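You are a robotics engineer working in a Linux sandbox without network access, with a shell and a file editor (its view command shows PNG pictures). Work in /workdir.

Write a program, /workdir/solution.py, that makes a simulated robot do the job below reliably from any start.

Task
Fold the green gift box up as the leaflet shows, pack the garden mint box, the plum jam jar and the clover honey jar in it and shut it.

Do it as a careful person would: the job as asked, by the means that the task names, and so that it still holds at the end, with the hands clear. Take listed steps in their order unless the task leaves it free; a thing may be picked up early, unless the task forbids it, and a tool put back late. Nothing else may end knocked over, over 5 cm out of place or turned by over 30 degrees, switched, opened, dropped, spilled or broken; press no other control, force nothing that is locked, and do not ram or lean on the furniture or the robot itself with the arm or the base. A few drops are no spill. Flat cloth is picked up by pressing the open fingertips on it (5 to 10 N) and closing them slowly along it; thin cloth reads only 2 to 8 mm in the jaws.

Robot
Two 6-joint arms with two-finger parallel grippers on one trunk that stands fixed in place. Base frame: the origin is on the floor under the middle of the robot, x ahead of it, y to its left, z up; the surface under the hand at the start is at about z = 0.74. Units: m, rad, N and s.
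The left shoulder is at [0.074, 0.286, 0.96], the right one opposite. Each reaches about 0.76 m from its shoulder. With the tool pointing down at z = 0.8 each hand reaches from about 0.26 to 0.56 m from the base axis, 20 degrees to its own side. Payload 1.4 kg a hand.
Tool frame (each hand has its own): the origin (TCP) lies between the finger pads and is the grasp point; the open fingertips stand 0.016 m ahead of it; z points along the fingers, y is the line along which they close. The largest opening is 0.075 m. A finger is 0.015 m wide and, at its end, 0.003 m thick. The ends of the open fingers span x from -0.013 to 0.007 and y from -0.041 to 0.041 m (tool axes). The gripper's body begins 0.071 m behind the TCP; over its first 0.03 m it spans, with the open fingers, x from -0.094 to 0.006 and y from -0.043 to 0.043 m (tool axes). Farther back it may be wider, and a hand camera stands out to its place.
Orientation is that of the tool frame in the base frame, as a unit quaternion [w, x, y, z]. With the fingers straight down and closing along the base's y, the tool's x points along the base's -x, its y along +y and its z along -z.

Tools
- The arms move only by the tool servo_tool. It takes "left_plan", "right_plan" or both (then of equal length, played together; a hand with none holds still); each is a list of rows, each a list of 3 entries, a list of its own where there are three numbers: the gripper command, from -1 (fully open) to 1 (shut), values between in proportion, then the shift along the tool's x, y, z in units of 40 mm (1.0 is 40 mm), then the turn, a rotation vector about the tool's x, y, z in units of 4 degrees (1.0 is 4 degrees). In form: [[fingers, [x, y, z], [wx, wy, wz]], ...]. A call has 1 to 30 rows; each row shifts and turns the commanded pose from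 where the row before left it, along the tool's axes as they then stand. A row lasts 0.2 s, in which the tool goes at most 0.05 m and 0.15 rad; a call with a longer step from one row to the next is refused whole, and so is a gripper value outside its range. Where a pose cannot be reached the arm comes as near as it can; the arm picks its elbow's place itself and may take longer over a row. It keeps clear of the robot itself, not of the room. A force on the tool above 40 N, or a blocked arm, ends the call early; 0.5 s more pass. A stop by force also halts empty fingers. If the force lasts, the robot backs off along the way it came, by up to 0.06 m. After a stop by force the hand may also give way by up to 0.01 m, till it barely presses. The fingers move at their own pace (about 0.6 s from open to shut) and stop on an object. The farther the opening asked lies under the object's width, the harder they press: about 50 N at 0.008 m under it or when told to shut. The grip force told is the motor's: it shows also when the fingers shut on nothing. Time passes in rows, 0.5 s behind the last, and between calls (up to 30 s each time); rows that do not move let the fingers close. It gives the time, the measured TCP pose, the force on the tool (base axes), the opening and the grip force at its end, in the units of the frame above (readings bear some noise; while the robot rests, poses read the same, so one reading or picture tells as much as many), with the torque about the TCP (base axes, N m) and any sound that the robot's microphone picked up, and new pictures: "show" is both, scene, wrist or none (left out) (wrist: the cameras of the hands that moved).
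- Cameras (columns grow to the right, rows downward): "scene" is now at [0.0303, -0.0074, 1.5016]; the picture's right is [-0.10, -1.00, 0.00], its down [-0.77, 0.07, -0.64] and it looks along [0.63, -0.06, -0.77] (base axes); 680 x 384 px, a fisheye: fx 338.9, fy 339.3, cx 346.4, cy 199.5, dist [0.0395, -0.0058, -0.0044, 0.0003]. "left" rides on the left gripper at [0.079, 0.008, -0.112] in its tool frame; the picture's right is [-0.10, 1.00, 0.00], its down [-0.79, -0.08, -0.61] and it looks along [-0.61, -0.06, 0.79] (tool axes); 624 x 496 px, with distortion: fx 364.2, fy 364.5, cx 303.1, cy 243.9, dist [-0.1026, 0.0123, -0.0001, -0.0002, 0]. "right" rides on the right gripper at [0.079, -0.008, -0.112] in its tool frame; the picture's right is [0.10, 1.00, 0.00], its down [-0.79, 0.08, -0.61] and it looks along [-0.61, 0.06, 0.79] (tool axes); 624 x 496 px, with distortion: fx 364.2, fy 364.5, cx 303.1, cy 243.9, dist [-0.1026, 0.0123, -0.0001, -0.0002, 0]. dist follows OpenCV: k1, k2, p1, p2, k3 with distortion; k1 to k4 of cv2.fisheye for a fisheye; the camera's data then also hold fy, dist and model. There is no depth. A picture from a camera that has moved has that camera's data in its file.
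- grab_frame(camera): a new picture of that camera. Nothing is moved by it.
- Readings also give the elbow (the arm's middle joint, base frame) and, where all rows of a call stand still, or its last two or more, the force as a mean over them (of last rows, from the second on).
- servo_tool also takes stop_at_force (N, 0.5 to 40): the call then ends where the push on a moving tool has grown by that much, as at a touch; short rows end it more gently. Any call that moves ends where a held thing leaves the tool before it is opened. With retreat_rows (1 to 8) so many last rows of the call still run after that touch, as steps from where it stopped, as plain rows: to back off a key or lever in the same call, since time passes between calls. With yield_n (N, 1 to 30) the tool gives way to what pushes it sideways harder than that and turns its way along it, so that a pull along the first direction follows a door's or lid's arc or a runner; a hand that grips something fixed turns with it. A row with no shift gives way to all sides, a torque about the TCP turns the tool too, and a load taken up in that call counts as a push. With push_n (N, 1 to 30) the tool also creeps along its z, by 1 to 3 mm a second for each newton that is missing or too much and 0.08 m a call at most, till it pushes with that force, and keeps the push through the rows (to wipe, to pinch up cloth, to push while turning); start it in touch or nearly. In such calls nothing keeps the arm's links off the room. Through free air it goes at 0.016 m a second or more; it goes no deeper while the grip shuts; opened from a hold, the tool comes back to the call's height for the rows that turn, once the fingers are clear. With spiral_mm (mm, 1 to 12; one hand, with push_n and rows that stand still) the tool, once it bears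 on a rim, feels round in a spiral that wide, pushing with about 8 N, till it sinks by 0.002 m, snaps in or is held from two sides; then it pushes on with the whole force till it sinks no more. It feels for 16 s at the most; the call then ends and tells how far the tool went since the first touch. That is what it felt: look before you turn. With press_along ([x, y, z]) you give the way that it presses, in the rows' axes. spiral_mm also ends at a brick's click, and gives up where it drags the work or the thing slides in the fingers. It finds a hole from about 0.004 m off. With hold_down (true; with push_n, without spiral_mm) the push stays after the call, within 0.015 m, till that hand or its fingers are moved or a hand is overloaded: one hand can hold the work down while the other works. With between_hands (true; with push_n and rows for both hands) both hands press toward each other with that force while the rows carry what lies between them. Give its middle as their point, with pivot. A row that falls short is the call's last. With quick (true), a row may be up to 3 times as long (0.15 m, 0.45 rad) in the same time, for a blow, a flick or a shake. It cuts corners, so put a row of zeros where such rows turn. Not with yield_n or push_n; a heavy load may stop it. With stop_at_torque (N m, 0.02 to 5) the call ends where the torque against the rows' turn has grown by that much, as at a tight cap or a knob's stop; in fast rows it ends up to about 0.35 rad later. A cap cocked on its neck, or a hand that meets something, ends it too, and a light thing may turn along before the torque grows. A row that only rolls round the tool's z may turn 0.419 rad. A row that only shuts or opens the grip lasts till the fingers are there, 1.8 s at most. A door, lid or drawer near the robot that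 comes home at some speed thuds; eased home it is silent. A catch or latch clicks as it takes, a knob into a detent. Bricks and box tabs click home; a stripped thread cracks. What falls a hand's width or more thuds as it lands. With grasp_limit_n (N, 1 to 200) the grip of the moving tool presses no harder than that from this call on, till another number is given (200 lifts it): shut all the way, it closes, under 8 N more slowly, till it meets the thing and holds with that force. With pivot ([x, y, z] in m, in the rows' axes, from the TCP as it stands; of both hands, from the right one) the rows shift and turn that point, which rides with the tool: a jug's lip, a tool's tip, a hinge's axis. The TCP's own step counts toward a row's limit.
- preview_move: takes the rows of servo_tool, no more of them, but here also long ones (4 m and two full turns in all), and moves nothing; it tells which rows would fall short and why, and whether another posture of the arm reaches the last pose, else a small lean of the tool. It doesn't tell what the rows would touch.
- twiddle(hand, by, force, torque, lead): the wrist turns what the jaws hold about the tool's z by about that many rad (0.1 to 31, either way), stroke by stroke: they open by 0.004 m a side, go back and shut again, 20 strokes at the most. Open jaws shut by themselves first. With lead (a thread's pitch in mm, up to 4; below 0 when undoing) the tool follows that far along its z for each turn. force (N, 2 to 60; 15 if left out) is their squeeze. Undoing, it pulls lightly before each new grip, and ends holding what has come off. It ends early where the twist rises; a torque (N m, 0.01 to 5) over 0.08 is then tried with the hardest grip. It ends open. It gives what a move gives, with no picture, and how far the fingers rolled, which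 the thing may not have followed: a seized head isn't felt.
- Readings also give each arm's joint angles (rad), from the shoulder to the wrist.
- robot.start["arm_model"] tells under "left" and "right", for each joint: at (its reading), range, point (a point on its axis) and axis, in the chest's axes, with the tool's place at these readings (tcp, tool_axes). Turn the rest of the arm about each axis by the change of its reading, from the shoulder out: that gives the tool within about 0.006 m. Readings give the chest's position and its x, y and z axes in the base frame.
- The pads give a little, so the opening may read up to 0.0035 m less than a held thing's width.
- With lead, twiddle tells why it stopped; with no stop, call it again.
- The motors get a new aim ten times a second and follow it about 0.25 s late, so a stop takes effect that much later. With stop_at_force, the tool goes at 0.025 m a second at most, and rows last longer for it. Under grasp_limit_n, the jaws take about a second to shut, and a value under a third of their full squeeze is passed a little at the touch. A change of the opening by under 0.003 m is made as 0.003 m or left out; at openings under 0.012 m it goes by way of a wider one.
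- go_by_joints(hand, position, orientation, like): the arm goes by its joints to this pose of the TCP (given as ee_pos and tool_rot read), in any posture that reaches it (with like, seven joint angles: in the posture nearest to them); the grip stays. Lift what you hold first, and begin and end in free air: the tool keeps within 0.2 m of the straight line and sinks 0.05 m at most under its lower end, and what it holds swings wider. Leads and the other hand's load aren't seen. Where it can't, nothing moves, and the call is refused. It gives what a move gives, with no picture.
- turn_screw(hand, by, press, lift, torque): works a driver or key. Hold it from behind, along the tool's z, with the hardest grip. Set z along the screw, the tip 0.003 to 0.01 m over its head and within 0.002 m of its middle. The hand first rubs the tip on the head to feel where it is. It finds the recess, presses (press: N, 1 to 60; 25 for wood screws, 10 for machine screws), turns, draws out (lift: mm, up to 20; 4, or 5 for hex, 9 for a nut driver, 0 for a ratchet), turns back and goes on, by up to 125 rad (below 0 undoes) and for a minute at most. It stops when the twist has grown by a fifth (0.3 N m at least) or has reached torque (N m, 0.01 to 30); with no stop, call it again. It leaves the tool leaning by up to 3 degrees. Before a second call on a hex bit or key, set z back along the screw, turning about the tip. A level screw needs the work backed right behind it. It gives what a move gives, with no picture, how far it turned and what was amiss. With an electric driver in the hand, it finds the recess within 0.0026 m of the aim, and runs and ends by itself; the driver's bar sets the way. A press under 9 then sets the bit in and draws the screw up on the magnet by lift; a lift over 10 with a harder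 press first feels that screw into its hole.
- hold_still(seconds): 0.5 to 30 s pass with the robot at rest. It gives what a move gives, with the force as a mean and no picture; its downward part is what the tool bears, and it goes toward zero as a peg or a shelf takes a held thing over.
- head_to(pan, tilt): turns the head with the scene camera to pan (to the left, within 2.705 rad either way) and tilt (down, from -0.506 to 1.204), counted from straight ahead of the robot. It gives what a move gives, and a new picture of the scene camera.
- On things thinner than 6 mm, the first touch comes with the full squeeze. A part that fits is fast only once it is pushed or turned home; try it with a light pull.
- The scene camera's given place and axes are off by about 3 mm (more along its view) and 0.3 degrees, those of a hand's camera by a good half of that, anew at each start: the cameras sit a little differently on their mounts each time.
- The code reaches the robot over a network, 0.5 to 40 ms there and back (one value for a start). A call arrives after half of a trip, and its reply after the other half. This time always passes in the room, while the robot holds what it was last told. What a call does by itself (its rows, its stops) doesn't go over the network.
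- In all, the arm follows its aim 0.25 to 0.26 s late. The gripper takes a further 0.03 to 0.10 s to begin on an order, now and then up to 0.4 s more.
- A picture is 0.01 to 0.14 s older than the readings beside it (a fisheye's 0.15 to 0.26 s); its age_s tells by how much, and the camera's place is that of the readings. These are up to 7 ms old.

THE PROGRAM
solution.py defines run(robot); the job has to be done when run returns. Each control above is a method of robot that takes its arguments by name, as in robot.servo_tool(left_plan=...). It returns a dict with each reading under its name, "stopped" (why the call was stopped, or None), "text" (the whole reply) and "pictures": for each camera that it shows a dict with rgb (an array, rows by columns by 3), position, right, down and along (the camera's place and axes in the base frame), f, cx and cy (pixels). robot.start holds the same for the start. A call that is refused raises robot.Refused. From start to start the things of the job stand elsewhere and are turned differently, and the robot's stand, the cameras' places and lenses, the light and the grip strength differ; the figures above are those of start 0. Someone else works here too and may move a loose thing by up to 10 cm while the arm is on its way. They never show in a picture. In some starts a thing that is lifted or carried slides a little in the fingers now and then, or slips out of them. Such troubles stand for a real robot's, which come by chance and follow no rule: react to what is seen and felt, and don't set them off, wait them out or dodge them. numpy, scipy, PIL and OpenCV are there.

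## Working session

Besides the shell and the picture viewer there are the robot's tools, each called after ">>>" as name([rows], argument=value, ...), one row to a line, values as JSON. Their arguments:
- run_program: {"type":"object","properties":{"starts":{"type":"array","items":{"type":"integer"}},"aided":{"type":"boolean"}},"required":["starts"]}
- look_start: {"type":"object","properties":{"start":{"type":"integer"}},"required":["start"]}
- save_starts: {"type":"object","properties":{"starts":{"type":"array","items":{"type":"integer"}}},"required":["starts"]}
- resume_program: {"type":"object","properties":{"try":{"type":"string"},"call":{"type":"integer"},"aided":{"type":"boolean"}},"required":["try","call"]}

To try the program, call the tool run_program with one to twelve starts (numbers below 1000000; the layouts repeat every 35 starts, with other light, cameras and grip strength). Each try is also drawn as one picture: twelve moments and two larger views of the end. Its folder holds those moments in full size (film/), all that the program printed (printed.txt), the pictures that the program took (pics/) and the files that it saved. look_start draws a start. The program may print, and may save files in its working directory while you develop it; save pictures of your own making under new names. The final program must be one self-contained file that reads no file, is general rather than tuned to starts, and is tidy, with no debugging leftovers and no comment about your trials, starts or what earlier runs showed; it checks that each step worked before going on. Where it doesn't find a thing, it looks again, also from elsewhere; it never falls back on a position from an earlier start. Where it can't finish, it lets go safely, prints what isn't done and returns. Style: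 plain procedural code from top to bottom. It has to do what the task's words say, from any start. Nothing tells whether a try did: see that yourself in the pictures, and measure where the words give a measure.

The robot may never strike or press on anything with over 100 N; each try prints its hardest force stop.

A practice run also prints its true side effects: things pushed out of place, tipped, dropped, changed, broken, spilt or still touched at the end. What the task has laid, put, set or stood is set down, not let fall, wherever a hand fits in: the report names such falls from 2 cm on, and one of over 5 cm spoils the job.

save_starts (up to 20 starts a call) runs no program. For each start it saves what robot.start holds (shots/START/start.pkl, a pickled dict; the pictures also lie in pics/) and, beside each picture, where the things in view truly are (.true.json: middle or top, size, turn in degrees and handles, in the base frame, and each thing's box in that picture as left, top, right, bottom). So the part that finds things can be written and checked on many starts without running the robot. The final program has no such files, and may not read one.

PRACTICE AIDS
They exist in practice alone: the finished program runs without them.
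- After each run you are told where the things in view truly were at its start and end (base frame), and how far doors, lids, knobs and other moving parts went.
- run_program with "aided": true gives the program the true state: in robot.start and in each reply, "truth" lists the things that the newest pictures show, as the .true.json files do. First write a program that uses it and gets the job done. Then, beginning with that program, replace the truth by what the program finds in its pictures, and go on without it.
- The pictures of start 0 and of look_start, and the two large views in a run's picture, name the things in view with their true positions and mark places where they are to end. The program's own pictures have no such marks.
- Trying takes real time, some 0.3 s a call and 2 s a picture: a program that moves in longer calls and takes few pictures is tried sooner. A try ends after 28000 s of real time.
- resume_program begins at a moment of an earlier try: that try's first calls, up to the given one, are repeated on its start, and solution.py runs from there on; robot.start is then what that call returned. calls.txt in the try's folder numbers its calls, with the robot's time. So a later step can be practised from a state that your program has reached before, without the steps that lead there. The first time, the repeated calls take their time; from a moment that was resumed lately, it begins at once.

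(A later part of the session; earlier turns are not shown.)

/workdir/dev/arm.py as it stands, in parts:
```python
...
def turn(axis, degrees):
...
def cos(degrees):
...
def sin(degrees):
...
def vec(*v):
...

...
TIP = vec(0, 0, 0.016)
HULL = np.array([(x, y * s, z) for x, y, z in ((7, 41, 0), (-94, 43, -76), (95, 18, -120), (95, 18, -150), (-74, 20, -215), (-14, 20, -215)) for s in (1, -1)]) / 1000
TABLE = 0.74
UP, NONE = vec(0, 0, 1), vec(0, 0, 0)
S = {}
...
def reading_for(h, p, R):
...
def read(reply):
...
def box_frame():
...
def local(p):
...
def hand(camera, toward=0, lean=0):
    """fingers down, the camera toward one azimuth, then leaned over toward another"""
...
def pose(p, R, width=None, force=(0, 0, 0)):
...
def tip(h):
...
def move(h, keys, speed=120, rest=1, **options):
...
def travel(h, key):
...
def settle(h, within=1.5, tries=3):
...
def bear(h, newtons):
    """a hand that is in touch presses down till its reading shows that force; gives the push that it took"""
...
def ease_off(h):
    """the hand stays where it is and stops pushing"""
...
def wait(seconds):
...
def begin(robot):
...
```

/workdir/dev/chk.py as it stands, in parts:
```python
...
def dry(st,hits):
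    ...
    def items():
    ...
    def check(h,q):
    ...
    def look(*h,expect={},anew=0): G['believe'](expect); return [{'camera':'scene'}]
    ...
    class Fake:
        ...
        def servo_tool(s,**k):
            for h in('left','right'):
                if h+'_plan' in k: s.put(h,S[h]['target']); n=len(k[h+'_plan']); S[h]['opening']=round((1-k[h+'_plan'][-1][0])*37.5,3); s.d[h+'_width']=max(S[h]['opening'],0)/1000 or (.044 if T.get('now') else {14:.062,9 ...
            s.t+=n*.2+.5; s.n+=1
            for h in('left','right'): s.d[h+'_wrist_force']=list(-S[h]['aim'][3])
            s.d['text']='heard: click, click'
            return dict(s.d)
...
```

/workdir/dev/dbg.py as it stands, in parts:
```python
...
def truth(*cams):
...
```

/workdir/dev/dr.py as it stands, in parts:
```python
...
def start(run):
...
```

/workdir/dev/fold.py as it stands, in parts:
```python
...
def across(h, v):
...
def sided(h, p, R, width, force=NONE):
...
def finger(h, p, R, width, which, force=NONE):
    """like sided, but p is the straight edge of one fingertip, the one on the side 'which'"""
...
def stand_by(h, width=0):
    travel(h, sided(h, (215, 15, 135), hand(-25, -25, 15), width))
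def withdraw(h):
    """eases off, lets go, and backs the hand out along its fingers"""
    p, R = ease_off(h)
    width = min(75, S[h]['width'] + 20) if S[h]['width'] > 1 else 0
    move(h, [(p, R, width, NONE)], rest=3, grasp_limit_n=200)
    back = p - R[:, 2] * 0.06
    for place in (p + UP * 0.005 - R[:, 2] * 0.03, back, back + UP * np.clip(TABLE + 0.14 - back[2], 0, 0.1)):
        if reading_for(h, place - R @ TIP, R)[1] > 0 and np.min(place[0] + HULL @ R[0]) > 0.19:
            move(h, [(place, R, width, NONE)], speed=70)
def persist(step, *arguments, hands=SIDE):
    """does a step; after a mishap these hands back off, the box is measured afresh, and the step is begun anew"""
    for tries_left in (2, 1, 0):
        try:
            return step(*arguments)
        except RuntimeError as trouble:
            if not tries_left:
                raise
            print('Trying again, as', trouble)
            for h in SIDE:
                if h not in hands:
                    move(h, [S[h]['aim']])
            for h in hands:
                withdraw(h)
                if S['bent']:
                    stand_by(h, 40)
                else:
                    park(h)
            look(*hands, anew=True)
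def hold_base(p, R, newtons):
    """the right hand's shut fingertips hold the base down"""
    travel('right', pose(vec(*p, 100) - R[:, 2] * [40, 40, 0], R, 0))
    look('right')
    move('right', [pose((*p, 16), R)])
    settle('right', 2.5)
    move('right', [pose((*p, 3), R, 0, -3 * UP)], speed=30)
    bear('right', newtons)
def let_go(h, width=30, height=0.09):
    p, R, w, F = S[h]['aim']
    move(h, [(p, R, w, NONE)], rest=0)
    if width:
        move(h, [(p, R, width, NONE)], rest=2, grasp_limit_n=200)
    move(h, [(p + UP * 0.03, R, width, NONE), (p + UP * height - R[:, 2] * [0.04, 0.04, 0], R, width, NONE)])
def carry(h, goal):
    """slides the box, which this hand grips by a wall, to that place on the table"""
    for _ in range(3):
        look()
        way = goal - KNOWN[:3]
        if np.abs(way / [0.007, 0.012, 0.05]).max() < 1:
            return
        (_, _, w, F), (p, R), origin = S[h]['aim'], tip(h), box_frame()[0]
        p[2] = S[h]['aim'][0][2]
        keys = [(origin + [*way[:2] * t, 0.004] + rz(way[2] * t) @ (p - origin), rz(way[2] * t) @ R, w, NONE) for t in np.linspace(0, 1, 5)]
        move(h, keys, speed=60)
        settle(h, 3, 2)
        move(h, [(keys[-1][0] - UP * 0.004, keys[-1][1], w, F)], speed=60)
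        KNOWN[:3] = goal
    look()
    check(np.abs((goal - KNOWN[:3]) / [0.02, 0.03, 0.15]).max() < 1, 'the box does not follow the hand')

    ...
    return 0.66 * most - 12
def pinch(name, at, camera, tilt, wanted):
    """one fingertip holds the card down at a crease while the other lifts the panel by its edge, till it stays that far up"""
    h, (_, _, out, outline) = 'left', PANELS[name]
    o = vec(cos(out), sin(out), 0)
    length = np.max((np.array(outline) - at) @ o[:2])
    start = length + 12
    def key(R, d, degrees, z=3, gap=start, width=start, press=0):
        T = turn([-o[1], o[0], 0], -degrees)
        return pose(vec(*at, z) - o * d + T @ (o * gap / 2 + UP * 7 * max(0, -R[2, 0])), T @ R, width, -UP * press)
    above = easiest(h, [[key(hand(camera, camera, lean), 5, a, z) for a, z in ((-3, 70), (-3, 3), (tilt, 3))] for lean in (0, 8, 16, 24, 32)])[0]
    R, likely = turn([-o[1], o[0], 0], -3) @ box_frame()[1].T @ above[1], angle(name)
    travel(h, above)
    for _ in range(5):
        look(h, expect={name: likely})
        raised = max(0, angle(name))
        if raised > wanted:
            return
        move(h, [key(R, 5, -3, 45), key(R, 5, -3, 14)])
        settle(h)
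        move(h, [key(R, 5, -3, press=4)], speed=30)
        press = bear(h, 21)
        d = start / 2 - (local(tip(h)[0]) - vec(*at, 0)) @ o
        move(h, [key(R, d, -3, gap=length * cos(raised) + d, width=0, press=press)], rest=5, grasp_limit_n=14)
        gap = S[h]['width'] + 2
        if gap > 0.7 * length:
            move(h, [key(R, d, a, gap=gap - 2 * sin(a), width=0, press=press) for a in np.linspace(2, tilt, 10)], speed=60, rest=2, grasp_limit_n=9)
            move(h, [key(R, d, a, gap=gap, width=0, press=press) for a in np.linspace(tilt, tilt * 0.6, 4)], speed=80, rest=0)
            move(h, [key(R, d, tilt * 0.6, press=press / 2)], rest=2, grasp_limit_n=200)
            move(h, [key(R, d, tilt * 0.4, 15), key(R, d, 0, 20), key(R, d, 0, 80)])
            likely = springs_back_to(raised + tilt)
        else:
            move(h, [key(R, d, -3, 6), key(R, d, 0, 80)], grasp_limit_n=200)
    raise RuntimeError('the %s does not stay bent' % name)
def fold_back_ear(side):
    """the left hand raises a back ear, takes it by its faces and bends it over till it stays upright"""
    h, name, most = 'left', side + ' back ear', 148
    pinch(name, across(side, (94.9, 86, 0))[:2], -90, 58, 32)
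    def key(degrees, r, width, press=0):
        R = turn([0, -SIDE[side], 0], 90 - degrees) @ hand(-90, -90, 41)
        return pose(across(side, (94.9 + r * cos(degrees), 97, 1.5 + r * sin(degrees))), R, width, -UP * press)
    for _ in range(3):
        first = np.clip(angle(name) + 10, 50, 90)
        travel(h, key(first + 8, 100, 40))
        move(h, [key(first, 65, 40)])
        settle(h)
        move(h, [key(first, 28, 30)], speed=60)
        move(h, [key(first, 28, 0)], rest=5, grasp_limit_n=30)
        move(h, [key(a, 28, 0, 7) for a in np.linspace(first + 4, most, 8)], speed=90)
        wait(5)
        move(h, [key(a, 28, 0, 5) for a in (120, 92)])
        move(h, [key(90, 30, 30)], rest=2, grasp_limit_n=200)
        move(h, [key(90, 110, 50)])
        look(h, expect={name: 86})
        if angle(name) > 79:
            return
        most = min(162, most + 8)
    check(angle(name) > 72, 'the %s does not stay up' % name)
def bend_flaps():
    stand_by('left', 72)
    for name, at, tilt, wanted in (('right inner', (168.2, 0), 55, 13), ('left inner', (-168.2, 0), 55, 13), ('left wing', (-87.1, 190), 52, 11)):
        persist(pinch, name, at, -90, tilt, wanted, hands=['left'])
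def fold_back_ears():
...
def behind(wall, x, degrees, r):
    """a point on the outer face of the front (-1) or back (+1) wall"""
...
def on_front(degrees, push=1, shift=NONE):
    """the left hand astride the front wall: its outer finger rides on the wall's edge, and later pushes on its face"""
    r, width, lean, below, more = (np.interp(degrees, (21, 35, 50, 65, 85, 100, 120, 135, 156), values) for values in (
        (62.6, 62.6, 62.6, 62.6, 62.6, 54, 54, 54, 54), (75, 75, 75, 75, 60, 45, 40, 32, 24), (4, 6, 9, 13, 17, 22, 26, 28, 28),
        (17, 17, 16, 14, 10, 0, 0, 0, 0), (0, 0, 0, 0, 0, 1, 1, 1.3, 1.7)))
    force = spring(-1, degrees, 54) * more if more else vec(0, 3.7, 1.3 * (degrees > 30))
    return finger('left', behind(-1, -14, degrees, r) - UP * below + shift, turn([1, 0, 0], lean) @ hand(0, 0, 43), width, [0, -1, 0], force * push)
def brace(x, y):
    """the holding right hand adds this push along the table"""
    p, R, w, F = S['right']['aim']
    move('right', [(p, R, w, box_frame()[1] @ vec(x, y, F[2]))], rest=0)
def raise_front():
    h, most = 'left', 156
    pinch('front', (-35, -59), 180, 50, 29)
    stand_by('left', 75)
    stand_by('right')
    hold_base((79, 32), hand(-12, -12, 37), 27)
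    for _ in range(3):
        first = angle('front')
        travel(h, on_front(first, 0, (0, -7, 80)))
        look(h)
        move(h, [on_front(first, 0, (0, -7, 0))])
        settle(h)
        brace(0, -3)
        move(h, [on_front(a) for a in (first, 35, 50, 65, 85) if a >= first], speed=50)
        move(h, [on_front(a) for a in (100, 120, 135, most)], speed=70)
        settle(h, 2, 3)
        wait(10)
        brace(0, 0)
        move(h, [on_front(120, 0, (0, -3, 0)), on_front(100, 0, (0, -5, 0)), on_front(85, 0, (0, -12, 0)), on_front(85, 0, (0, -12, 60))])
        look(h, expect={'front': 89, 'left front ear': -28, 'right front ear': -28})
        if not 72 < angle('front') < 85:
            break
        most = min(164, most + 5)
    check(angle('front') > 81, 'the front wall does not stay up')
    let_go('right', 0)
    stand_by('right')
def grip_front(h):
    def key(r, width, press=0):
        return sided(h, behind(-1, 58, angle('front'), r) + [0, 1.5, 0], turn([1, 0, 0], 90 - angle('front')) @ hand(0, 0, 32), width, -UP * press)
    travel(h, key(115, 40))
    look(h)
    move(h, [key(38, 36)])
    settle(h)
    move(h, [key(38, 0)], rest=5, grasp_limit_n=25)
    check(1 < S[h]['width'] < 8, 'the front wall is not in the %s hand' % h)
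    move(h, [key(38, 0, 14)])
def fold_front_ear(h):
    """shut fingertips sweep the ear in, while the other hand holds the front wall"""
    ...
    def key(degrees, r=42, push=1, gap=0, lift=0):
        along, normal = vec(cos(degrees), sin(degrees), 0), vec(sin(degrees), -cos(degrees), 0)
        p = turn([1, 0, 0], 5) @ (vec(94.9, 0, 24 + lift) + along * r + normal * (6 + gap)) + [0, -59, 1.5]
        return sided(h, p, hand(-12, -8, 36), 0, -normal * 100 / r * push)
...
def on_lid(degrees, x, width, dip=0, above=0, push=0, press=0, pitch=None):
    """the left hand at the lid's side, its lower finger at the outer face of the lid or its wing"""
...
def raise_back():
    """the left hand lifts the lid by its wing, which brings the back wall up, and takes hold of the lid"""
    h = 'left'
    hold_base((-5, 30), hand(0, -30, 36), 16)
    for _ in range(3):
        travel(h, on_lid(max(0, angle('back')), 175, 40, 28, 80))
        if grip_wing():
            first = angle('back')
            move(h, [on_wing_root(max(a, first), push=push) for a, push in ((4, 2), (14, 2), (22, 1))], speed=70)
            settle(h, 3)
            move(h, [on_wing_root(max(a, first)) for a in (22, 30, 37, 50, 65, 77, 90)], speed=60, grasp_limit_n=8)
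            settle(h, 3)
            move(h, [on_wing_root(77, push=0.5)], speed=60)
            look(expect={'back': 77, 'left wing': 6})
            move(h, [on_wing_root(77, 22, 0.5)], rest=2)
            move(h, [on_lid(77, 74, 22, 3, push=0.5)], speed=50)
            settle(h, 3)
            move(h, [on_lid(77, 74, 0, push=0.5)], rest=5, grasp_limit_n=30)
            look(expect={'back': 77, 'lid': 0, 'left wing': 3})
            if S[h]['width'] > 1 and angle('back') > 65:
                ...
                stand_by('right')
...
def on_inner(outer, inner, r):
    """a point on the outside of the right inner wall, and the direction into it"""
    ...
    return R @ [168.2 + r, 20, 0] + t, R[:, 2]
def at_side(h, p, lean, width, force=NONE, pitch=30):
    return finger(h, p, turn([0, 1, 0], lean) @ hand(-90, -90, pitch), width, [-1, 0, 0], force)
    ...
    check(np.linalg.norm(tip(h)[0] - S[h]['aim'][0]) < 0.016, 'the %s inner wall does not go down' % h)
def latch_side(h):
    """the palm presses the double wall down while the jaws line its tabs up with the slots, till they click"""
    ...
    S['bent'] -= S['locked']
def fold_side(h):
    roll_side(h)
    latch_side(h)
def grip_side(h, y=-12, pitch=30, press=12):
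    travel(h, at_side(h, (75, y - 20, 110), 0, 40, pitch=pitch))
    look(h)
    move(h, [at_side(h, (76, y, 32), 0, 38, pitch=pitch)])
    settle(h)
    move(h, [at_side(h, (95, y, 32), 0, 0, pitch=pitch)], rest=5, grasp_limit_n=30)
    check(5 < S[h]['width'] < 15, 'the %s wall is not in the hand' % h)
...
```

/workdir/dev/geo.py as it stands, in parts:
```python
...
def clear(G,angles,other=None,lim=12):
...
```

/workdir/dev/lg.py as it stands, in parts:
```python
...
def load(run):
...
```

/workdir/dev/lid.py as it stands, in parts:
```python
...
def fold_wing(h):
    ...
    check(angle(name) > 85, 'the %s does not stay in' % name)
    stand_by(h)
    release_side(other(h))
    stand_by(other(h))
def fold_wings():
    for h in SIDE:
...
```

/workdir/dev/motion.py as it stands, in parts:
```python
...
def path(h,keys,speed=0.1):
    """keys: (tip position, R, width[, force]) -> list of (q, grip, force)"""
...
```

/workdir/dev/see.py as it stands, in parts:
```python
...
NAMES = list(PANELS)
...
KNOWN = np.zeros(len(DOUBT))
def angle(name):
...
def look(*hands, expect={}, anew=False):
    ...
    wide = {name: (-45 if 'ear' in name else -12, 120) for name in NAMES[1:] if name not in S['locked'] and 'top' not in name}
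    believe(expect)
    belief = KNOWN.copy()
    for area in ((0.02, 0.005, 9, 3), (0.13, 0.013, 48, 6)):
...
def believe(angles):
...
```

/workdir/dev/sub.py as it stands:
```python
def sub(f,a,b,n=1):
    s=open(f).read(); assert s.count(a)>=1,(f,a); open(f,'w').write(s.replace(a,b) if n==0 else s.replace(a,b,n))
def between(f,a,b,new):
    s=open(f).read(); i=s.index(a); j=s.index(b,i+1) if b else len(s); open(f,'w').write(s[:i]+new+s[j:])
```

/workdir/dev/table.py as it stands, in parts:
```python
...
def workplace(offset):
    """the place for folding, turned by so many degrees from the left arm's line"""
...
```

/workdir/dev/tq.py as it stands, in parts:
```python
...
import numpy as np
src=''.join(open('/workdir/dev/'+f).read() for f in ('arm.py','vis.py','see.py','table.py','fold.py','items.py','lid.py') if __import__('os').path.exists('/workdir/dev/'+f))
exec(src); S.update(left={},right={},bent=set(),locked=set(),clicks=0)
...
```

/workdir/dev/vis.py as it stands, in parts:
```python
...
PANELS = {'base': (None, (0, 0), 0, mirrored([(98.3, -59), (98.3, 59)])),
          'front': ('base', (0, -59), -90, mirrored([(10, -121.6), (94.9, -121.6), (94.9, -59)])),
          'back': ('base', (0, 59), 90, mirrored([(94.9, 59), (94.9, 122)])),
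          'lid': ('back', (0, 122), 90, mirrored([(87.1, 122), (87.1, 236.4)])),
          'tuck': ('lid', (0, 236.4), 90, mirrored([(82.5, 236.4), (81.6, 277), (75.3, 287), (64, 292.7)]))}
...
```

```bash
cd /workdir/dev && mkdir -p old/v6 && cp arm.py vis.py see.py table.py fold.py items.py lid.py main.py old/v6/ && cat > /tmp/e.py <<'EOF'
import sys; sys.path.insert(0,'/workdir/dev')
from sub import *
f='/workdir/dev/fold.py'
between(f,'def withdraw(h):','def persist(','''def withdraw(h):
    """eases off, lets go, and backs the hand out along its fingers and upward"""
    p, R = ease_off(h)
    width = min(75, S[h]['width'] + 20) if S[h]['width'] > 1 else 0
    move(h, [(p, R, width, NONE)], rest=3, grasp_limit_n=200)
    back = -R[:, 2] * 0.06
    back[0] = max(back[0], min(0, 0.2 - np.min(p[0] + HULL @ R[0])))
    for place in (p + back / 2 + UP * 0.005, p + back, p + back + UP * np.clip(TABLE + 0.15 - p[2] - back[2], 0, 0.1)):
        if reading_for(h, place - R @ TIP, R)[1] > -0.05:
            move(h, [(place, R, width, NONE)], speed=70)
''')
between(f,'def hold_base(','def let_go(','''def hold_base(h, p, R, newtons):
    """shut fingertips hold the base down"""
    travel(h, sided(h, vec(*p, 100) - R[:, 2] * [40, 40, 0], R, 0))
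    look(h)
    move(h, [sided(h, (*p, 16), R, 0)])
    settle(h, 2.5)
    move(h, [sided(h, (*p, 3), R, 0, -3 * UP)], speed=30)
    bear(h, newtons)
def brace(h, x, y):
    """the holding hand adds this push along the table"""
    p, R, w, F = S[h]['aim']
    move(h, [(p, R, w, box_frame()[1] @ vec(x, y, F[2]))], rest=0)
''')
between(f,"def brace(x, y):","def raise_front","")
sub(f,"def pinch(name, at, camera, tilt, wanted):","def pinch(h, name, at, camera, tilt, wanted, squeeze=9):")
sub(f,"    h, (_, _, out, outline) = 'left', PANELS[name]\n","    _, _, out, outline = PANELS[name]\n")
sub(f,"press = bear(h, 21)","press = bear(h, 12 + squeeze)")
sub(f,"rest=5, grasp_limit_n=14)","rest=5, grasp_limit_n=squeeze + 5)")
sub(f,"speed=60, rest=2, grasp_limit_n=9)","speed=60, rest=2, grasp_limit_n=squeeze)")
sub(f,"pinch(name, across(side,","pinch(h, name, across(side,")
sub(f,"persist(pinch, name, at,","persist(pinch, 'left', name, at,")
sub(f,'"""the left hand astride the front wall','"""the right hand astride the front wall')
sub(f,"return finger('left', behind(-1, -14,","return finger('right', behind(-1, -14,")
between(f,"def raise_front():","    for _ in range(3):\n        first = angle('front')","""def raise_front():
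    h, most = 'right', 153
    stand_by(h, 72)
    pinch(h, 'front', (35, -59), 0, 50, 29, 12)
    stand_by(h, 75)
    stand_by('left')
    hold_base('left', (79, 32), hand(-12, -12, 37), 27)
""")
sub(f,"brace(0, -3)","brace('left', 0, -3)")
sub(f,"        wait(10)\n        brace(0, 0)","        wait(10)\n        truth() #DEV\n        brace('left', 0, 0)")
sub(f,"    let_go('right', 0)\n    stand_by('right')\ndef grip_front","    stand_by(h)\n    let_go('left', 0)\n    stand_by('left')\ndef grip_front")
sub(f,"    move(h, [key(38, 0, 14)])\n","    believe({'front': 86})\n    move(h, [key(38, 0, 14)])\n")
sub(f,"p = turn([1, 0, 0], 5) @","p = turn([1, 0, 0], 4) @")
sub(f,"hold_base((-5, 30),","hold_base('right', (-5, 30),")
between(f,"def at_side(","def latch_side(",'''def at_side(h, p, lean, width, force=NONE, pitch=30, which=-1):
    return finger(h, p, turn([0, 1, 0], lean) @ hand(-90, -90, pitch), width, [which, 0, 0], force)
def side_angles(h, outer, top, inner):
    return {h + ' outer': outer, h + ' top': top, h + ' inner': inner}
def raise_outer(h):
    """the jaws take the inner wall by its faces and lift the outer wall with it, which breaks that crease in"""
    def key(outer, inner, width, force=NONE, shift=NONE):
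        slope = max(58, outer + inner)
        p = np.maximum(on_inner(outer, inner, 60.3)[0] - 20 * vec(cos(slope), 0.7, sin(slope)), (0, 0, 7))
        return at_side(h, p + shift, 90 - slope, width, force, 33, 1)
    outer, inner = max(0, angle(h + ' outer')), angle(h + ' top') + angle(h + ' inner')
    travel(h, key(outer, inner, 40, shift=(26, 0, 70)))
    look(h)
    move(h, [key(outer, inner, 40, shift=(24, 0, 2))])
    settle(h)
    steep = max(inner, 60 - outer)
    move(h, [key(outer, inner, 40)] + [key(outer, a, 40, (-2.5, 0, 0)) for a in np.linspace(inner, steep, 4)], speed=50)
    move(h, [key(outer, steep, 14, (-2, 0, -1))], speed=40)
    settle(h, 2.5, 2)
    truth() #DEV
    move(h, [key(outer, steep, 0, (-2, 0, 0))], rest=5, grasp_limit_n=40)
    check(1 < S[h]['width'] < 8, 'the %s inner wall is not in the hand' % h)
    for st in ((14, 66), (30, 68), (50, 58), (68, 42), (80, 30)): #DEV
        move(h, [key(*st, 0, (-3.5, 0, 1))], speed=50) #DEV
        truth() #DEV
    #move(h, [key(o, i, 0, (-3.5, 0, 1)) for o, i in ((14, 66), (30, 68), (50, 58), (68, 42), (80, 30)) if o > outer], speed=50)
    wait(2)
    move(h, [key(62, 34, 0), key(45, 36, 0)], speed=60)
    move(h, [key(45, 36, 30, shift=(15, 0, 0))], speed=50, rest=2, grasp_limit_n=200)
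    move(h, [key(45, 36, 30, shift=shift) for shift in ((20, -8, 42), (95, -8, 42))])
    look(h, expect=side_angles(h, 42, 2, 35))
    check(angle(h + ' outer') > 25, 'the %s outer wall does not stay up' % h)
def roll_side(h):
    """one finger rolls the inner wall over the ears, while the other keeps the outer wall upright"""
    def push(outer, inner, lean, width, gap=0):
        p, n = on_inner(outer, inner, 43)
        return at_side(h, p - (3 + gap) * n, lean, width, NONE if gap else 3.3 * n if outer < 90 else (-1, 0, -3.3), np.interp(inner, (35, 150), (44, 50)))
    outer, inner = angle(h + ' outer'), angle(h + ' top') + angle(h + ' inner')
    travel(h, push(outer, inner, 32, 60, 55))
    move(h, [push(outer, inner, 32, 60, 10)])
    settle(h)
    stations = [(o, max(i, inner), *more) for o, i, *more in ((55, 40, 32, 60), (72, 48, 32, 60), (88, 62, 30, 58), (90, 86, 24, 54)) if o > min(outer, 89)]
    move(h, [push(outer, inner, 32, 60)] + [push(*station) for station in stations], speed=50, grasp_limit_n=15)
    look(expect=side_angles(h, 88, 10, 80))
    check(angle(h + ' outer') > 68, 'the %s outer wall does not come up' % h)
    if h == 'right':
        move('left', [on_lid(101, 74, 0, press=4)], speed=60)
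        settle('left')
        look(expect={'back': 88, 'lid': 10})
    move(h, [push(90, 110, 14, 50), push(90, 130, 6, 40), push(90, 150, 0, 30)], speed=50, grasp_limit_n=15)
    believe({h + ' front ear': 90, h + ' back ear': 90, **side_angles(h, 90, 20, 130)})
    check(tip(h)[0][2] - S[h]['aim'][0][2] < 0.014, 'the %s inner wall does not go down' % h)
''')
sub(f,"""def fold_side(h):
    roll_side(h)
""","""def fold_side(h):
    if h == 'left':
        brace('right', -3, 0)
    if angle(h + ' outer') < 25:
        raise_outer(h)
    roll_side(h)
    if h == 'left':
        brace('right', 0, 0)
""")
f='/workdir/dev/see.py'
sub(f,"    believe(expect)\n    belief","    believe({name: 3 for name in NAMES if anew and 'top' in name and name not in S['locked']} | expect)\n    belief")
EOF
python3 /tmp/e.py && ./mk tidy && python3 - <<'EOF'
import sys; sys.path.insert(0,'/workdir/dev')
exec(''.join(open('/workdir/dev/'+f).read() for f in ('arm.py','vis.py','see.py','table.py','fold.py')))
for o,i,lean,w in ((55,40,32,60),(72,48,32,60),(88,62,30,58),(90,86,24,54),(90,110,14,50),(90,130,6,40),(90,150,0,30)):
    p,n=on_inner(o,i,43); p=p-3*n; print(o,i,p.round(),(p+w*vec(cos(lean),0,-sin(lean))).round())
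EOF
python3 chk.py 5 30 f 2>&1 | tail -40 | cut -c1-230
```

```text
55 40 [137.  20. 103.] [188.  20.  71.]
72 48 [ 99.  20. 108.] [150.  20.  76.]
88 62 [62. 20. 96.] [112.  20.  67.]
90 86 [51. 20. 77.] [100.  20.  55.]
90 110 [51. 20. 58.] [99. 20. 46.]
90 130 [56. 20. 43.] [96. 20. 39.]
90 150 [66. 20. 31.] [96. 20. 31.]
5 tray shift -0.05 to -0.28
30 tray shift -0.10 to -0.24
RuntimeError: the front does not stay bent
5 ['RuntimeError: the front does not stay bent']
5 sim time, calls [433. 226.]
RuntimeError: the front does not stay bent
30 ['RuntimeError: the front does not stay bent']
30 sim time, calls [436. 226.]
fold_back_ear:14<fold_back_ears:2 l.plate/table 8@30, l.plate/base 7@30
```

```bash
cd /workdir/dev && python3 - <<'EOF'
from sub import *
f='fold.py'
sub(f,"(88, 62, 30, 58), (90, 86, 24, 54))","(88, 62, 30, 60), (90, 86, 24, 59))")
sub(f,"push(90, 110, 14, 50), push(90, 130, 6, 40)","push(90, 110, 14, 54), push(90, 130, 6, 42)")
sub('chk.py',"{14:.062,9:.062}","{14:.062,9:.062,17:.062,12:.062}")
EOF
./mk tidy; python3 chk.py 5 30 f 2>&1 | tail -40 | cut -c1-230
```

```text
5 tray shift -0.05 to -0.28
5 tray shift 0.05 to -0.23
30 tray shift -0.10 to -0.24
5 sim time, calls [765. 395.]
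RuntimeError: a place is out of the right arm's reach
30 ["RuntimeError: a place is out of the right arm's reach"]
30 sim time, calls [300. 151.]
fold_back_ear:14<fold_back_ears:2 l.plate/table 8@30, l.plate/base 7@30
raise_front:15<fold_front:1 hands 17@5
brace:3<raise_front:19 hands 17@5
grip_wing:12<raise_back:6 l.plate/table 3@5
roll_side:10<fold_side:5 r.plate/right inner 1@5, l.plate/left inner 0@5
roll_side:14<fold_side:5 l.plate/left wing 10@5
roll_side:17<fold_side:5 r.plate/right inner 10@5, l.plate/left inner 10@5
raise_outer:19<fold_side:4 hands 19@5
take_to_box:6<pack:5 r.f-/clove 5@5
take_to_box:9<pack:5 r.f-/clove 5@5
fold_wing:12<fold_wings:2 hands 13@5
guide_tuck_in:3<shut_lid:3 r.f-/tuck 8@5, r.f+/right wing 6@5, r.f-/lid 6@5
guide_tuck_in:7<shut_lid:3 r.plate/tuck 6@5
guide_tuck_in:13<shut_lid:3 l.plate/lid 10@5
guide_tuck_in:16<shut_lid:3 l.plate/lid 10@5, r.plate/tuck 0@5, r.wrist/tuck 5@5
guide_tuck_in:19<shut_lid:3 l.plate/lid 10@5, r.plate/tuck 0@5, r.wrist/tuck 4@5, r.plate/lid 8@5
guide_tuck_in:20<shut_lid:3 l.plate/lid 10@5, r.plate/lid 3@5, r.plate/tuck 0@5, r.wrist/tuck 0@5, r.plate/right wing 7@5
shut_lid:8<close_lid:2 r.plate/lid 0@5, r.plate/tuck 0@5, r.plate/right wing 6@5, r.wrist/tuck 1@5
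bear:8<shut_lid:9 r.plate/lid 0@5, r.plate/tuck 0@5, r.plate/right wing 6@5, r.wrist/tuck 1@5
shut_lid:11<close_lid:2 r.plate/lid 0@5, r.plate/tuck 0@5, r.plate/right wing 7@5, r.wrist/tuck 0@5
stand_by:1<shut_lid:12 r.f-/lid 5@5, r.f-/tuck 6@5, r.f+/tuck 7@5
pinch:25<raise_front:3 r.far 14@30
```

```bash
cd /workdir/dev && cat > /tmp/a.py <<'EOF'
import sys; sys.path.insert(0,'/workdir/dev')
import geo
exec(''.join(open('/workdir/dev/'+f).read() for f in ('arm.py','vis.py','see.py','table.py','fold.py')))
S.update(left={},right={})
for X in (0.355,0.395):
  S['x']=X
  for off in (-68,):
    KNOWN[:3]=workplace(off); geo.KNOWN[:]=KNOWN
    for ax in (35,60):
      for lean in (16,24,32,38):
        at=(ax,-59); o=vec(0,-1,0); start=62.6+12
        def key(R, d, degrees, z=3, gap=start, width=start, press=0):
            T = turn([-o[1], o[0], 0], -degrees)
            return pose(vec(*at, z) - o * d + T @ (o * gap / 2 + UP * 7 * max(0, -R[2, 0])), T @ R, width, -UP * press)
        out=[]
        for a,z,g in ((-3,70,start),(-3,3,start),(50,3,62)):
            p,R,w,_=key(hand(0,0,lean),5,a,z,g,g); q,m=reading_for('right',p-R@TIP,R)
            G=geo.place(local(p),box_frame()[1].T@R,w,'right')
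            out.append('m%.2f q3=%.0f q4=%.0f q5=%.0f q6=%.0f hx%.0f %s'%(m,*np.degrees(q[2:]),np.min(p[0]+HULL@R[0])*1000,geo.clear({k:v for k,v in G.items() if k[0]!='f'},{'front':a,'right inner':25,'left inner':25,'right back ear':86,'left back ear':86},lim=15)))
        print(X,ax,lean,' | '.join(out[1:]))
EOF
python3 /tmp/a.py
```

```text
0.355 35 16 m0.98 q3=80 q4=32 q5=-3 q6=-22 hx217  | m-1.22 q3=14 q4=98 q5=-48 q6=-41 hx253 
0.355 35 24 m1.22 q3=92 q4=18 q5=-7 q6=-23 hx216  | m-0.45 q3=14 q4=90 q5=-53 q6=-36 hx253 
0.355 35 32 m1.26 q3=103 q4=4 q5=-11 q6=-23 hx215  | m0.35 q3=40 q4=66 q5=-57 q6=-29 hx253 
0.355 35 38 m1.14 q3=110 q4=-7 q5=-14 q6=-23 hx214  | m0.50 q3=60 q4=47 q5=-59 q6=-22 hx254 
0.355 60 16 m1.05 q3=89 q4=28 q5=-4 q6=-23 hx216  | m-0.79 q3=14 q4=99 q5=-48 q6=-44 hx253 
0.355 60 24 m1.28 q3=100 q4=14 q5=-7 q6=-24 hx215  | m-0.07 q3=14 q4=92 q5=-52 q6=-39 hx253 
0.355 60 32 m1.14 q3=110 q4=1 q5=-11 q6=-24 hx214  | m0.43 q3=52 q4=63 q5=-57 q6=-32 hx253 
0.355 60 38 m1.02 q3=116 q4=-9 q5=-15 q6=-24 hx213  | m0.50 q3=67 q4=47 q5=-60 q6=-26 hx253 cam/right inner 14
0.395 35 16 m0.91 q3=73 q4=36 q5=-5 q6=-29 hx255  | m-2.19 q3=14 q4=103 q5=-46 q6=-49 hx295 
0.395 35 24 m1.15 q3=86 q4=22 q5=-10 q6=-30 hx255  | m-1.47 q3=14 q4=97 q5=-51 q6=-45 hx295 
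0.395 35 32 m1.26 q3=97 q4=9 q5=-15 q6=-30 hx255  | m-0.70 q3=14 q4=88 q5=-56 q6=-39 hx295 
0.395 35 38 m1.22 q3=103 q4=-1 q5=-18 q6=-30 hx255  | m-0.09 q3=14 q4=81 q5=-59 q6=-34 hx295 
0.395 60 16 m0.99 q3=82 q4=31 q5=-6 q6=-31 hx255  | m-1.77 q3=14 q4=104 q5=-45 q6=-51 hx296 
0.395 60 24 m1.21 q3=93 q4=19 q5=-10 q6=-32 hx255  | m-1.10 q3=14 q4=99 q5=-50 q6=-47 hx296 
0.395 60 32 m1.25 q3=103 q4=6 q5=-15 q6=-32 hx255  | m-0.38 q3=14 q4=91 q5=-56 q6=-43 hx296 
0.395 60 38 m1.14 q3=109 q4=-4 q5=-19 q6=-31 hx255  | m0.18 q3=32 q4=75 q5=-59 q6=-38 hx296 cam/right inner 14
```

```bash
cd /workdir/dev && python3 - <<'EOF'
from sub import *
f='fold.py'
sub(f,"def pinch(h, name, at, camera, tilt, wanted, squeeze=9):","def pinch(name, at, tilt, wanted):")
sub(f,"    _, _, out, outline = PANELS[name]\n","    h, camera, leans, squeeze = ('right', 0, (38,), 12) if name == 'front' else ('left', -90, (0, 8, 16, 24, 32), 9)\n    _, _, out, outline = PANELS[name]\n")
sub(f,"for lean in (0, 8, 16, 24, 32)])[0]","for lean in leans])[0]")
sub(f,"pinch(h, name, across(side, (94.9, 86, 0))[:2], -90, 58, 32)","pinch(name, across(side, (94.9, 86, 0))[:2], 58, 32)")
sub(f,"persist(pinch, 'left', name, at, -90, tilt,","persist(pinch, name, at, tilt,")
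sub(f,"pinch(h, 'front', (35, -59), 0, 50, 29, 12)","pinch('front', (60, -59), 50, 29)")
sub(f,"(50, 58), (68, 42), (80, 30))","(48, 56), (62, 42), (76, 30))",0)
sub(f,"key(62, 34, 0), key(45, 36, 0)]","key(60, 34, 0), key(43, 36, 0)]")
sub(f,"key(45, 36, 30","key(43, 36, 30",0)
sub(f,"side_angles(h, 42, 2, 35)","side_angles(h, 40, 2, 35)")
EOF
./mk front; python3 chk.py 30 28 5 1 f 2>&1 | tail -40 | cut -c1-230;./mk left; python3 chk.py 30 f 2>&1 | tail -40 | cut -c1-230
```

```text
30 tray shift -0.10 to -0.24
28 tray shift -0.14 to -0.27
5 tray shift -0.05 to -0.28
fold_back_ear:14<fold_back_ears:2 l.plate/table 8@1, l.plate/base 7@1
raise_front:15<fold_front:1 hands 17@30
brace:3<raise_front:19 hands 17@30
30 tray shift -0.10 to -0.24
30 sim time, calls [546. 282.]
fold_back_ear:14<fold_back_ears:2 l.plate/table 8@30, l.plate/base 7@30
raise_front:15<fold_front:1 hands 17@30
brace:3<raise_front:19 hands 17@30
grip_wing:12<raise_back:6 l.plate/table 3@30
roll_side:10<fold_side:5 r.plate/right inner 1@30, l.plate/left inner 1@30
roll_side:14<fold_side:5 l.plate/left wing 10@30
roll_side:17<fold_side:5 r.plate/right inner 10@30, l.plate/left inner 10@30
```

```bash
cd /workdir/dev && ./mk left ears 078
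```

```text
resume 078_start0 323
resume 078_start1 411
resume 078_start15 351
resume 078_start17 325
resume 078_start22 323
resume 078_start24 322
resume 078_start30 316
resume 078_start5 323
```

>>> resume_program(try="078_start5", call=323, aided=true)

```text
start 5: the program crashed; ended at 432 s after 0 calls; force stops 0; side effects: none; picture: runs/079_start5/film.png
truly, at the start (base frame, m): green gift box middle [0.359, 0.138, 0.741], turned -82.0 degrees; garden mint box middle [0.359, -0.195, 0.758], turned 62.0 degrees; green gift box inside top [0.363, 0.138, 0.743], turned -82.0 degrees; plum jam jar middle [0.505, -0.274, 0.764], turned 62.0 degrees; clover honey jar middle [0.432, -0.234, 0.764], turned 62.0 degrees; green gift box front wall middle [0.27, 0.125, 0.741], turned to 0.0 degrees (shut 90.0, open 0.0); green gift box right front ear middle [0.288, 0.005, 0.741], turned to -0.0 degrees (shut 90.0, open 0.0); green gift box right outer wall middle [0.378, 0.009, 0.741], turned to -0.0 degrees (shut 90.0, open 0.0); green gift box right wall top middle [0.383, -0.026, 0.741], turned to 0.0 degrees (shut 90.0, open 0.0); green gift box back wall middle [0.449, 0.151, 0.741], turned to -0.0 degrees (shut 90.0, open 0.0); preserves tray middle [0.43, -0.233, 0.745], turned 62.0 degrees; green gift box right back ear middle [0.465, 0.03, 0.741], turned to 0.0 degrees (shut 90.0, open 0.0); green gift box right inner wall middle [0.388, -0.06, 0.741], turned to 0.0 degrees (shut 90.0, open 0.0); green gift box left front ear middle [0.253, 0.245, 0.741], turned to -0.0 degrees (shut 90.0, open 0.0); green gift box left outer wall middle [0.34, 0.266, 0.741], turned to -0.0 degrees (shut 90.0, open 0.0); green gift box left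 back ear middle [0.43, 0.27, 0.741], turned to 0.0 degrees (shut 90.0, open 0.0)
truly, at the end (base frame, m): green gift box middle [0.367, 0.152, 0.742], turned -82.0 degrees; garden mint box middle [0.359, -0.225, 0.758], turned 61.0 degrees; green gift box inside top [0.371, 0.152, 0.743], turned -82.0 degrees; plum jam jar middle [0.479, -0.289, 0.764], turned 58.0 degrees; clover honey jar middle [0.432, -0.266, 0.764], turned 61.0 degrees; green gift box left inner wall middle [0.339, 0.347, 0.752], turned to 20.7 degrees (shut 90.0, open 0.0); green gift box left wall top middle [0.343, 0.315, 0.742], turned to -1.2 degrees (shut 90.0, open 0.0); green gift box left outer wall middle [0.348, 0.281, 0.742], turned to 0.1 degrees (shut 90.0, open 0.0); green gift box left back ear middle [0.441, 0.26, 0.768], turned to 86.7 degrees (shut 90.0, open 0.0); green gift box left front ear middle [0.261, 0.259, 0.742], turned to 0.0 degrees (shut 90.0, open 0.0); green gift box left lid wing middle [0.53, 0.286, 0.749], turned to 19.3 degrees (shut 90.0, open 0.0); green gift box back wall middle [0.457, 0.165, 0.742], turned to -0.2 degrees (shut 90.0, open 0.0); green gift box front wall middle [0.278, 0.139, 0.742], turned to 0.0 degrees (shut 90.0, open 0.0); green gift box lid middle [0.545, 0.178, 0.742], turned to 0.4 degrees (shut 90.0, open 0.0); preserves tray middle [0.43, -0.265, 0.745], turned 61.0 degrees; green gift box right back ear middle [0.469, 0.069, 0.768], turned to 86.8 degrees (shut 90.0, open 0.0)
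truly, parts that move: green gift box front wall turns from 90 (shut) to 0 (open) degrees: 0 at the start, 0 to 0 on the way, 0 at the end; green gift box right front ear turns from 90 (shut) to 0 (open) degrees: -0 at the start, -0 to -0 on the way, 0 at the end; green gift box right outer wall turns from 90 (shut) to 0 (open) degrees: -0 at the start, -0 to 0.1 on the way, 0 at the end; green gift box right wall top turns from 90 (shut) to 0 (open) degrees: 0 at the start, -0.8 to 0.1 on the way, -0.2 at the end; green gift box back wall turns from 90 (shut) to 0 (open) degrees: -0 at the start, -0.3 to 0.1 on the way, -0.2 at the end; green gift box right back ear turns from 90 (shut) to 0 (open) degrees: 0 at the start, 0 to 149 on the way, 86.8 at the end; green gift box right inner wall turns from 90 (shut) to 0 (open) degrees: 0 at the start, 0 to 59.2 on the way, 27.2 at the end; green gift box left front ear turns from 90 (shut) to 0 (open) degrees: -0 at the start, -0 to -0 on the way, 0 at the end
Traceback (most recent call last):
  File "solution.py", line 1484, in run
    begin(robot)
    ~~~~~^^^^^^^
  File "solution.py", line 267, in begin
    picture, (w, *xyz) = robot.start['pictures'][h], robot.start[h + '_tool_rot']
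                         ~~~~~~~~~~~~~~~~~~~~~~~^^^
KeyError: 'left'
```

```bash
cd /workdir/dev && python3 - <<'EOF'
from sub import *
sub('dbg.py',"    begin(robot)\n","    if 'RESUME' in globals() and len(robot.start.get('pictures',{}))<3: S.update(robot=robot,left={},right={},bent=set(),locked=set(),clicks=0); read(robot.start)\n    else: begin(robot)\n")
import pickle
L=pickle.load(open('/workdir/runs/078_start5/log.pkl','rb')); last={}
for n,name,kw,d in L[:200]:
    for t in d.get('truth',[]):
        if t['name'] in('plum jam jar','preserves tray'):
            c=tuple(t['centre'])
            if t['name'] not in last or max(abs(a-b) for a,b in zip(c,last[t['name']]))>0.002: print(n,name,d['at'],t['name'],c); last[t['name']]=c
EOF
./mk left ears 078 >/dev/null; ./lk 078_start5 60 100 'slide_tray|^tray' | head -20
```

```text
0 start  plum jam jar (0.505, -0.274, 0.764)
0 start  preserves tray (0.43, -0.233, 0.745)
58 servo_tool slide_tray:19 plum jam jar (0.479, -0.257, 0.764)
64 servo_tool slide_tray:25 plum jam jar (0.48, -0.266, 0.764)
64 servo_tool slide_tray:25 preserves tray (0.43, -0.242, 0.745)
80 servo_tool slide_tray:25 plum jam jar (0.479, -0.289, 0.764)
80 servo_tool slide_tray:25 preserves tray (0.43, -0.265, 0.745)
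 m #61 slide_tray:20 settled r [476 34.5 22.1] err [2 1 -1] F [1 0 1] w 34.0 0.2
 m #62 slide_tray:21 r [475 29.2 5.9] err [1 -5 1] F [2 1 6] w 33.8 0.0
 m #62 slide_tray:22 bear 3 r [475 29.2 5.9] err [1 -5 1] F [2 1 6] w 33.8 0.0
 m #63 slide_tray:23 r [471.7 33.1 6.9] err [-3 -1 2] F [-1 1 4] w 3.6 32.7
 m #64 slide_tray:25 r [483.5 30.8 7.2] err [-3 -1 2] F [-4 -3 2] w 3.6 33.4
 m #65 slide_tray:27 r [487.3 28.2 7.5] err [1 -4 2] F [-1 -3 1] w 23.6 0.0
 m #66 slide_tray:28 r [486.6 34.1 126.5] err [0 2 1] F [-0 -0 -2] w 23.6 0.1
tray scene (([0.428, -0.24 , 0.751]), np.float64(62.0)) [[0.43, -0.242, 0.745], 61.0]
tray right (([0.428, -0.242, 0.751]), np.float64(61.0)) [[0.43, -0.242, 0.745], 61.0]
 m #74 slide_tray:19 r [336.3 50.4 18.9] err [1 -5 -4] F [1 -0 1] w 34.4 0.0
 m #77 slide_tray:20 settled r [334.7 58.6 25.4] err [-1 3 2] F [1 -3 -0] w 34.4 0.0
 m #78 slide_tray:21 r [337.1 53.6 5] err [2 -2 0] F [-0 1 6] w 34.4 0.1
 m #78 slide_tray:22 bear 3 r [337.1 53.6 5] err [2 -2 0] F [-0 1 6] w 34.4 0.1
 m #79 slide_tray:23 r [337.5 52.1 5.9] err [2 -3 1] F [1 -1 3] w 3.6 32.3
 m #80 slide_tray:25 r [363.7 50.3 6.9] err [-4 -0 2] F [-4 3 2] w 3.6 32.2
 m #81 slide_tray:27 r [365.1 51.5 7.9] err [-3 1 3] F [-1 2 0] w 23.6 0.0
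 m #82 slide_tray:28 r [367.6 52.4 126.5] err [-0 2 2] F [0 1 -1] w 23.6 0.1
tray scene (([0.428, -0.263, 0.751]), np.float64(61.0)) [[0.43, -0.265, 0.745], 61.0]
```

>>> resume_program(try="078_start5", call=323, aided=true)

```text
start 5: the program ran to its end; ended at 747 s after 316 calls; force stops 0; side effects: none; picture: runs/080_start5/film.png
truly, at the start (base frame, m): green gift box middle [0.359, 0.138, 0.741], turned -82.0 degrees; garden mint box middle [0.359, -0.195, 0.758], turned 62.0 degrees; green gift box inside top [0.363, 0.138, 0.743], turned -82.0 degrees; plum jam jar middle [0.505, -0.274, 0.764], turned 62.0 degrees; clover honey jar middle [0.432, -0.234, 0.764], turned 62.0 degrees; green gift box front wall middle [0.27, 0.125, 0.741], turned to 0.0 degrees (shut 90.0, open 0.0); green gift box right front ear middle [0.288, 0.005, 0.741], turned to -0.0 degrees (shut 90.0, open 0.0); green gift box right outer wall middle [0.378, 0.009, 0.741], turned to -0.0 degrees (shut 90.0, open 0.0); green gift box right wall top middle [0.383, -0.026, 0.741], turned to 0.0 degrees (shut 90.0, open 0.0); green gift box back wall middle [0.449, 0.151, 0.741], turned to -0.0 degrees (shut 90.0, open 0.0); preserves tray middle [0.43, -0.233, 0.745], turned 62.0 degrees; green gift box right back ear middle [0.465, 0.03, 0.741], turned to 0.0 degrees (shut 90.0, open 0.0); green gift box right inner wall middle [0.388, -0.06, 0.741], turned to 0.0 degrees (shut 90.0, open 0.0); green gift box left front ear middle [0.253, 0.245, 0.741], turned to -0.0 degrees (shut 90.0, open 0.0); green gift box left outer wall middle [0.34, 0.266, 0.741], turned to -0.0 degrees (shut 90.0, open 0.0); green gift box left back ear middle [0.43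, 0.27, 0.741], turned to 0.0 degrees (shut 90.0, open 0.0)
truly, at the end (base frame, m): green gift box middle [0.287, 0.133, 0.742], turned -74.0 degrees; garden mint box middle [0.359, -0.225, 0.758], turned 61.0 degrees; green gift box inside top [0.291, 0.134, 0.743], turned -74.0 degrees; plum jam jar middle [0.479, -0.289, 0.764], turned 58.0 degrees; clover honey jar middle [0.432, -0.266, 0.764], turned 61.0 degrees; green gift box right inner wall middle [0.326, -0.002, 0.826], turned to 42.8 degrees (shut 90.0, open 0.0); green gift box right wall top middle [0.326, -0.002, 0.793], turned to 1.1 degrees (shut 90.0, open 0.0); green gift box left lid wing middle [0.397, 0.279, 0.826], turned to 14.8 degrees (shut 90.0, open 0.0); green gift box right outer wall middle [0.32, 0.019, 0.766], turned to 50.0 degrees (shut 90.0, open 0.0); green gift box right back ear middle [0.376, 0.058, 0.781], turned to 87.0 degrees (shut 90.0, open 0.0); green gift box right front ear middle [0.279, 0.028, 0.774], turned to 82.0 degrees (shut 90.0, open 0.0); green gift box right lid wing middle [0.462, 0.068, 0.821], turned to 0.2 degrees (shut 90.0, open 0.0); green gift box left back ear middle [0.323, 0.244, 0.781], turned to 86.3 degrees (shut 90.0, open 0.0); green gift box left inner wall middle [0.233, 0.323, 0.752], turned to 20.9 degrees (shut 90.0, open 0.0); green gift box left wall top middle [0.242, 0.292, 0.742], turned to -1.1 degrees (shut 90.0, open 0.0); green gift box left outer wall middle [0.251, 0.258, 0.742], turned to 0.1 degrees (shut 90.0, open 0.0)
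truly, parts that move: green gift box front wall turns from 90 (shut) to 0 (open) degrees: 0 at the start, 0 to 157.5 on the way, 84.3 at the end; green gift box right front ear turns from 90 (shut) to 0 (open) degrees: -0 at the start, -66.5 to 151.6 on the way, 82 at the end; green gift box right outer wall turns from 90 (shut) to 0 (open) degrees: -0 at the start, -0.1 to 90.4 on the way, 50 at the end; green gift box right wall top turns from 90 (shut) to 0 (open) degrees: 0 at the start, -0.2 to 14.8 on the way, 1.1 at the end; green gift box back wall turns from 90 (shut) to 0 (open) degrees: -0 at the start, -0.2 to 87.2 on the way, 48.8 at the end; green gift box right back ear turns from 90 (shut) to 0 (open) degrees: 0 at the start, 0 to 91.6 on the way, 87 at the end; green gift box right inner wall turns from 90 (shut) to 0 (open) degrees: 0 at the start, 0 to 77.8 on the way, 42.8 at the end; green gift box left front ear turns from 90 (shut) to 0 (open) degrees: -0 at the start, -66.5 to 154.1 on the way, 81.8 at the end
RuntimeError: the box is not seen as expected
```

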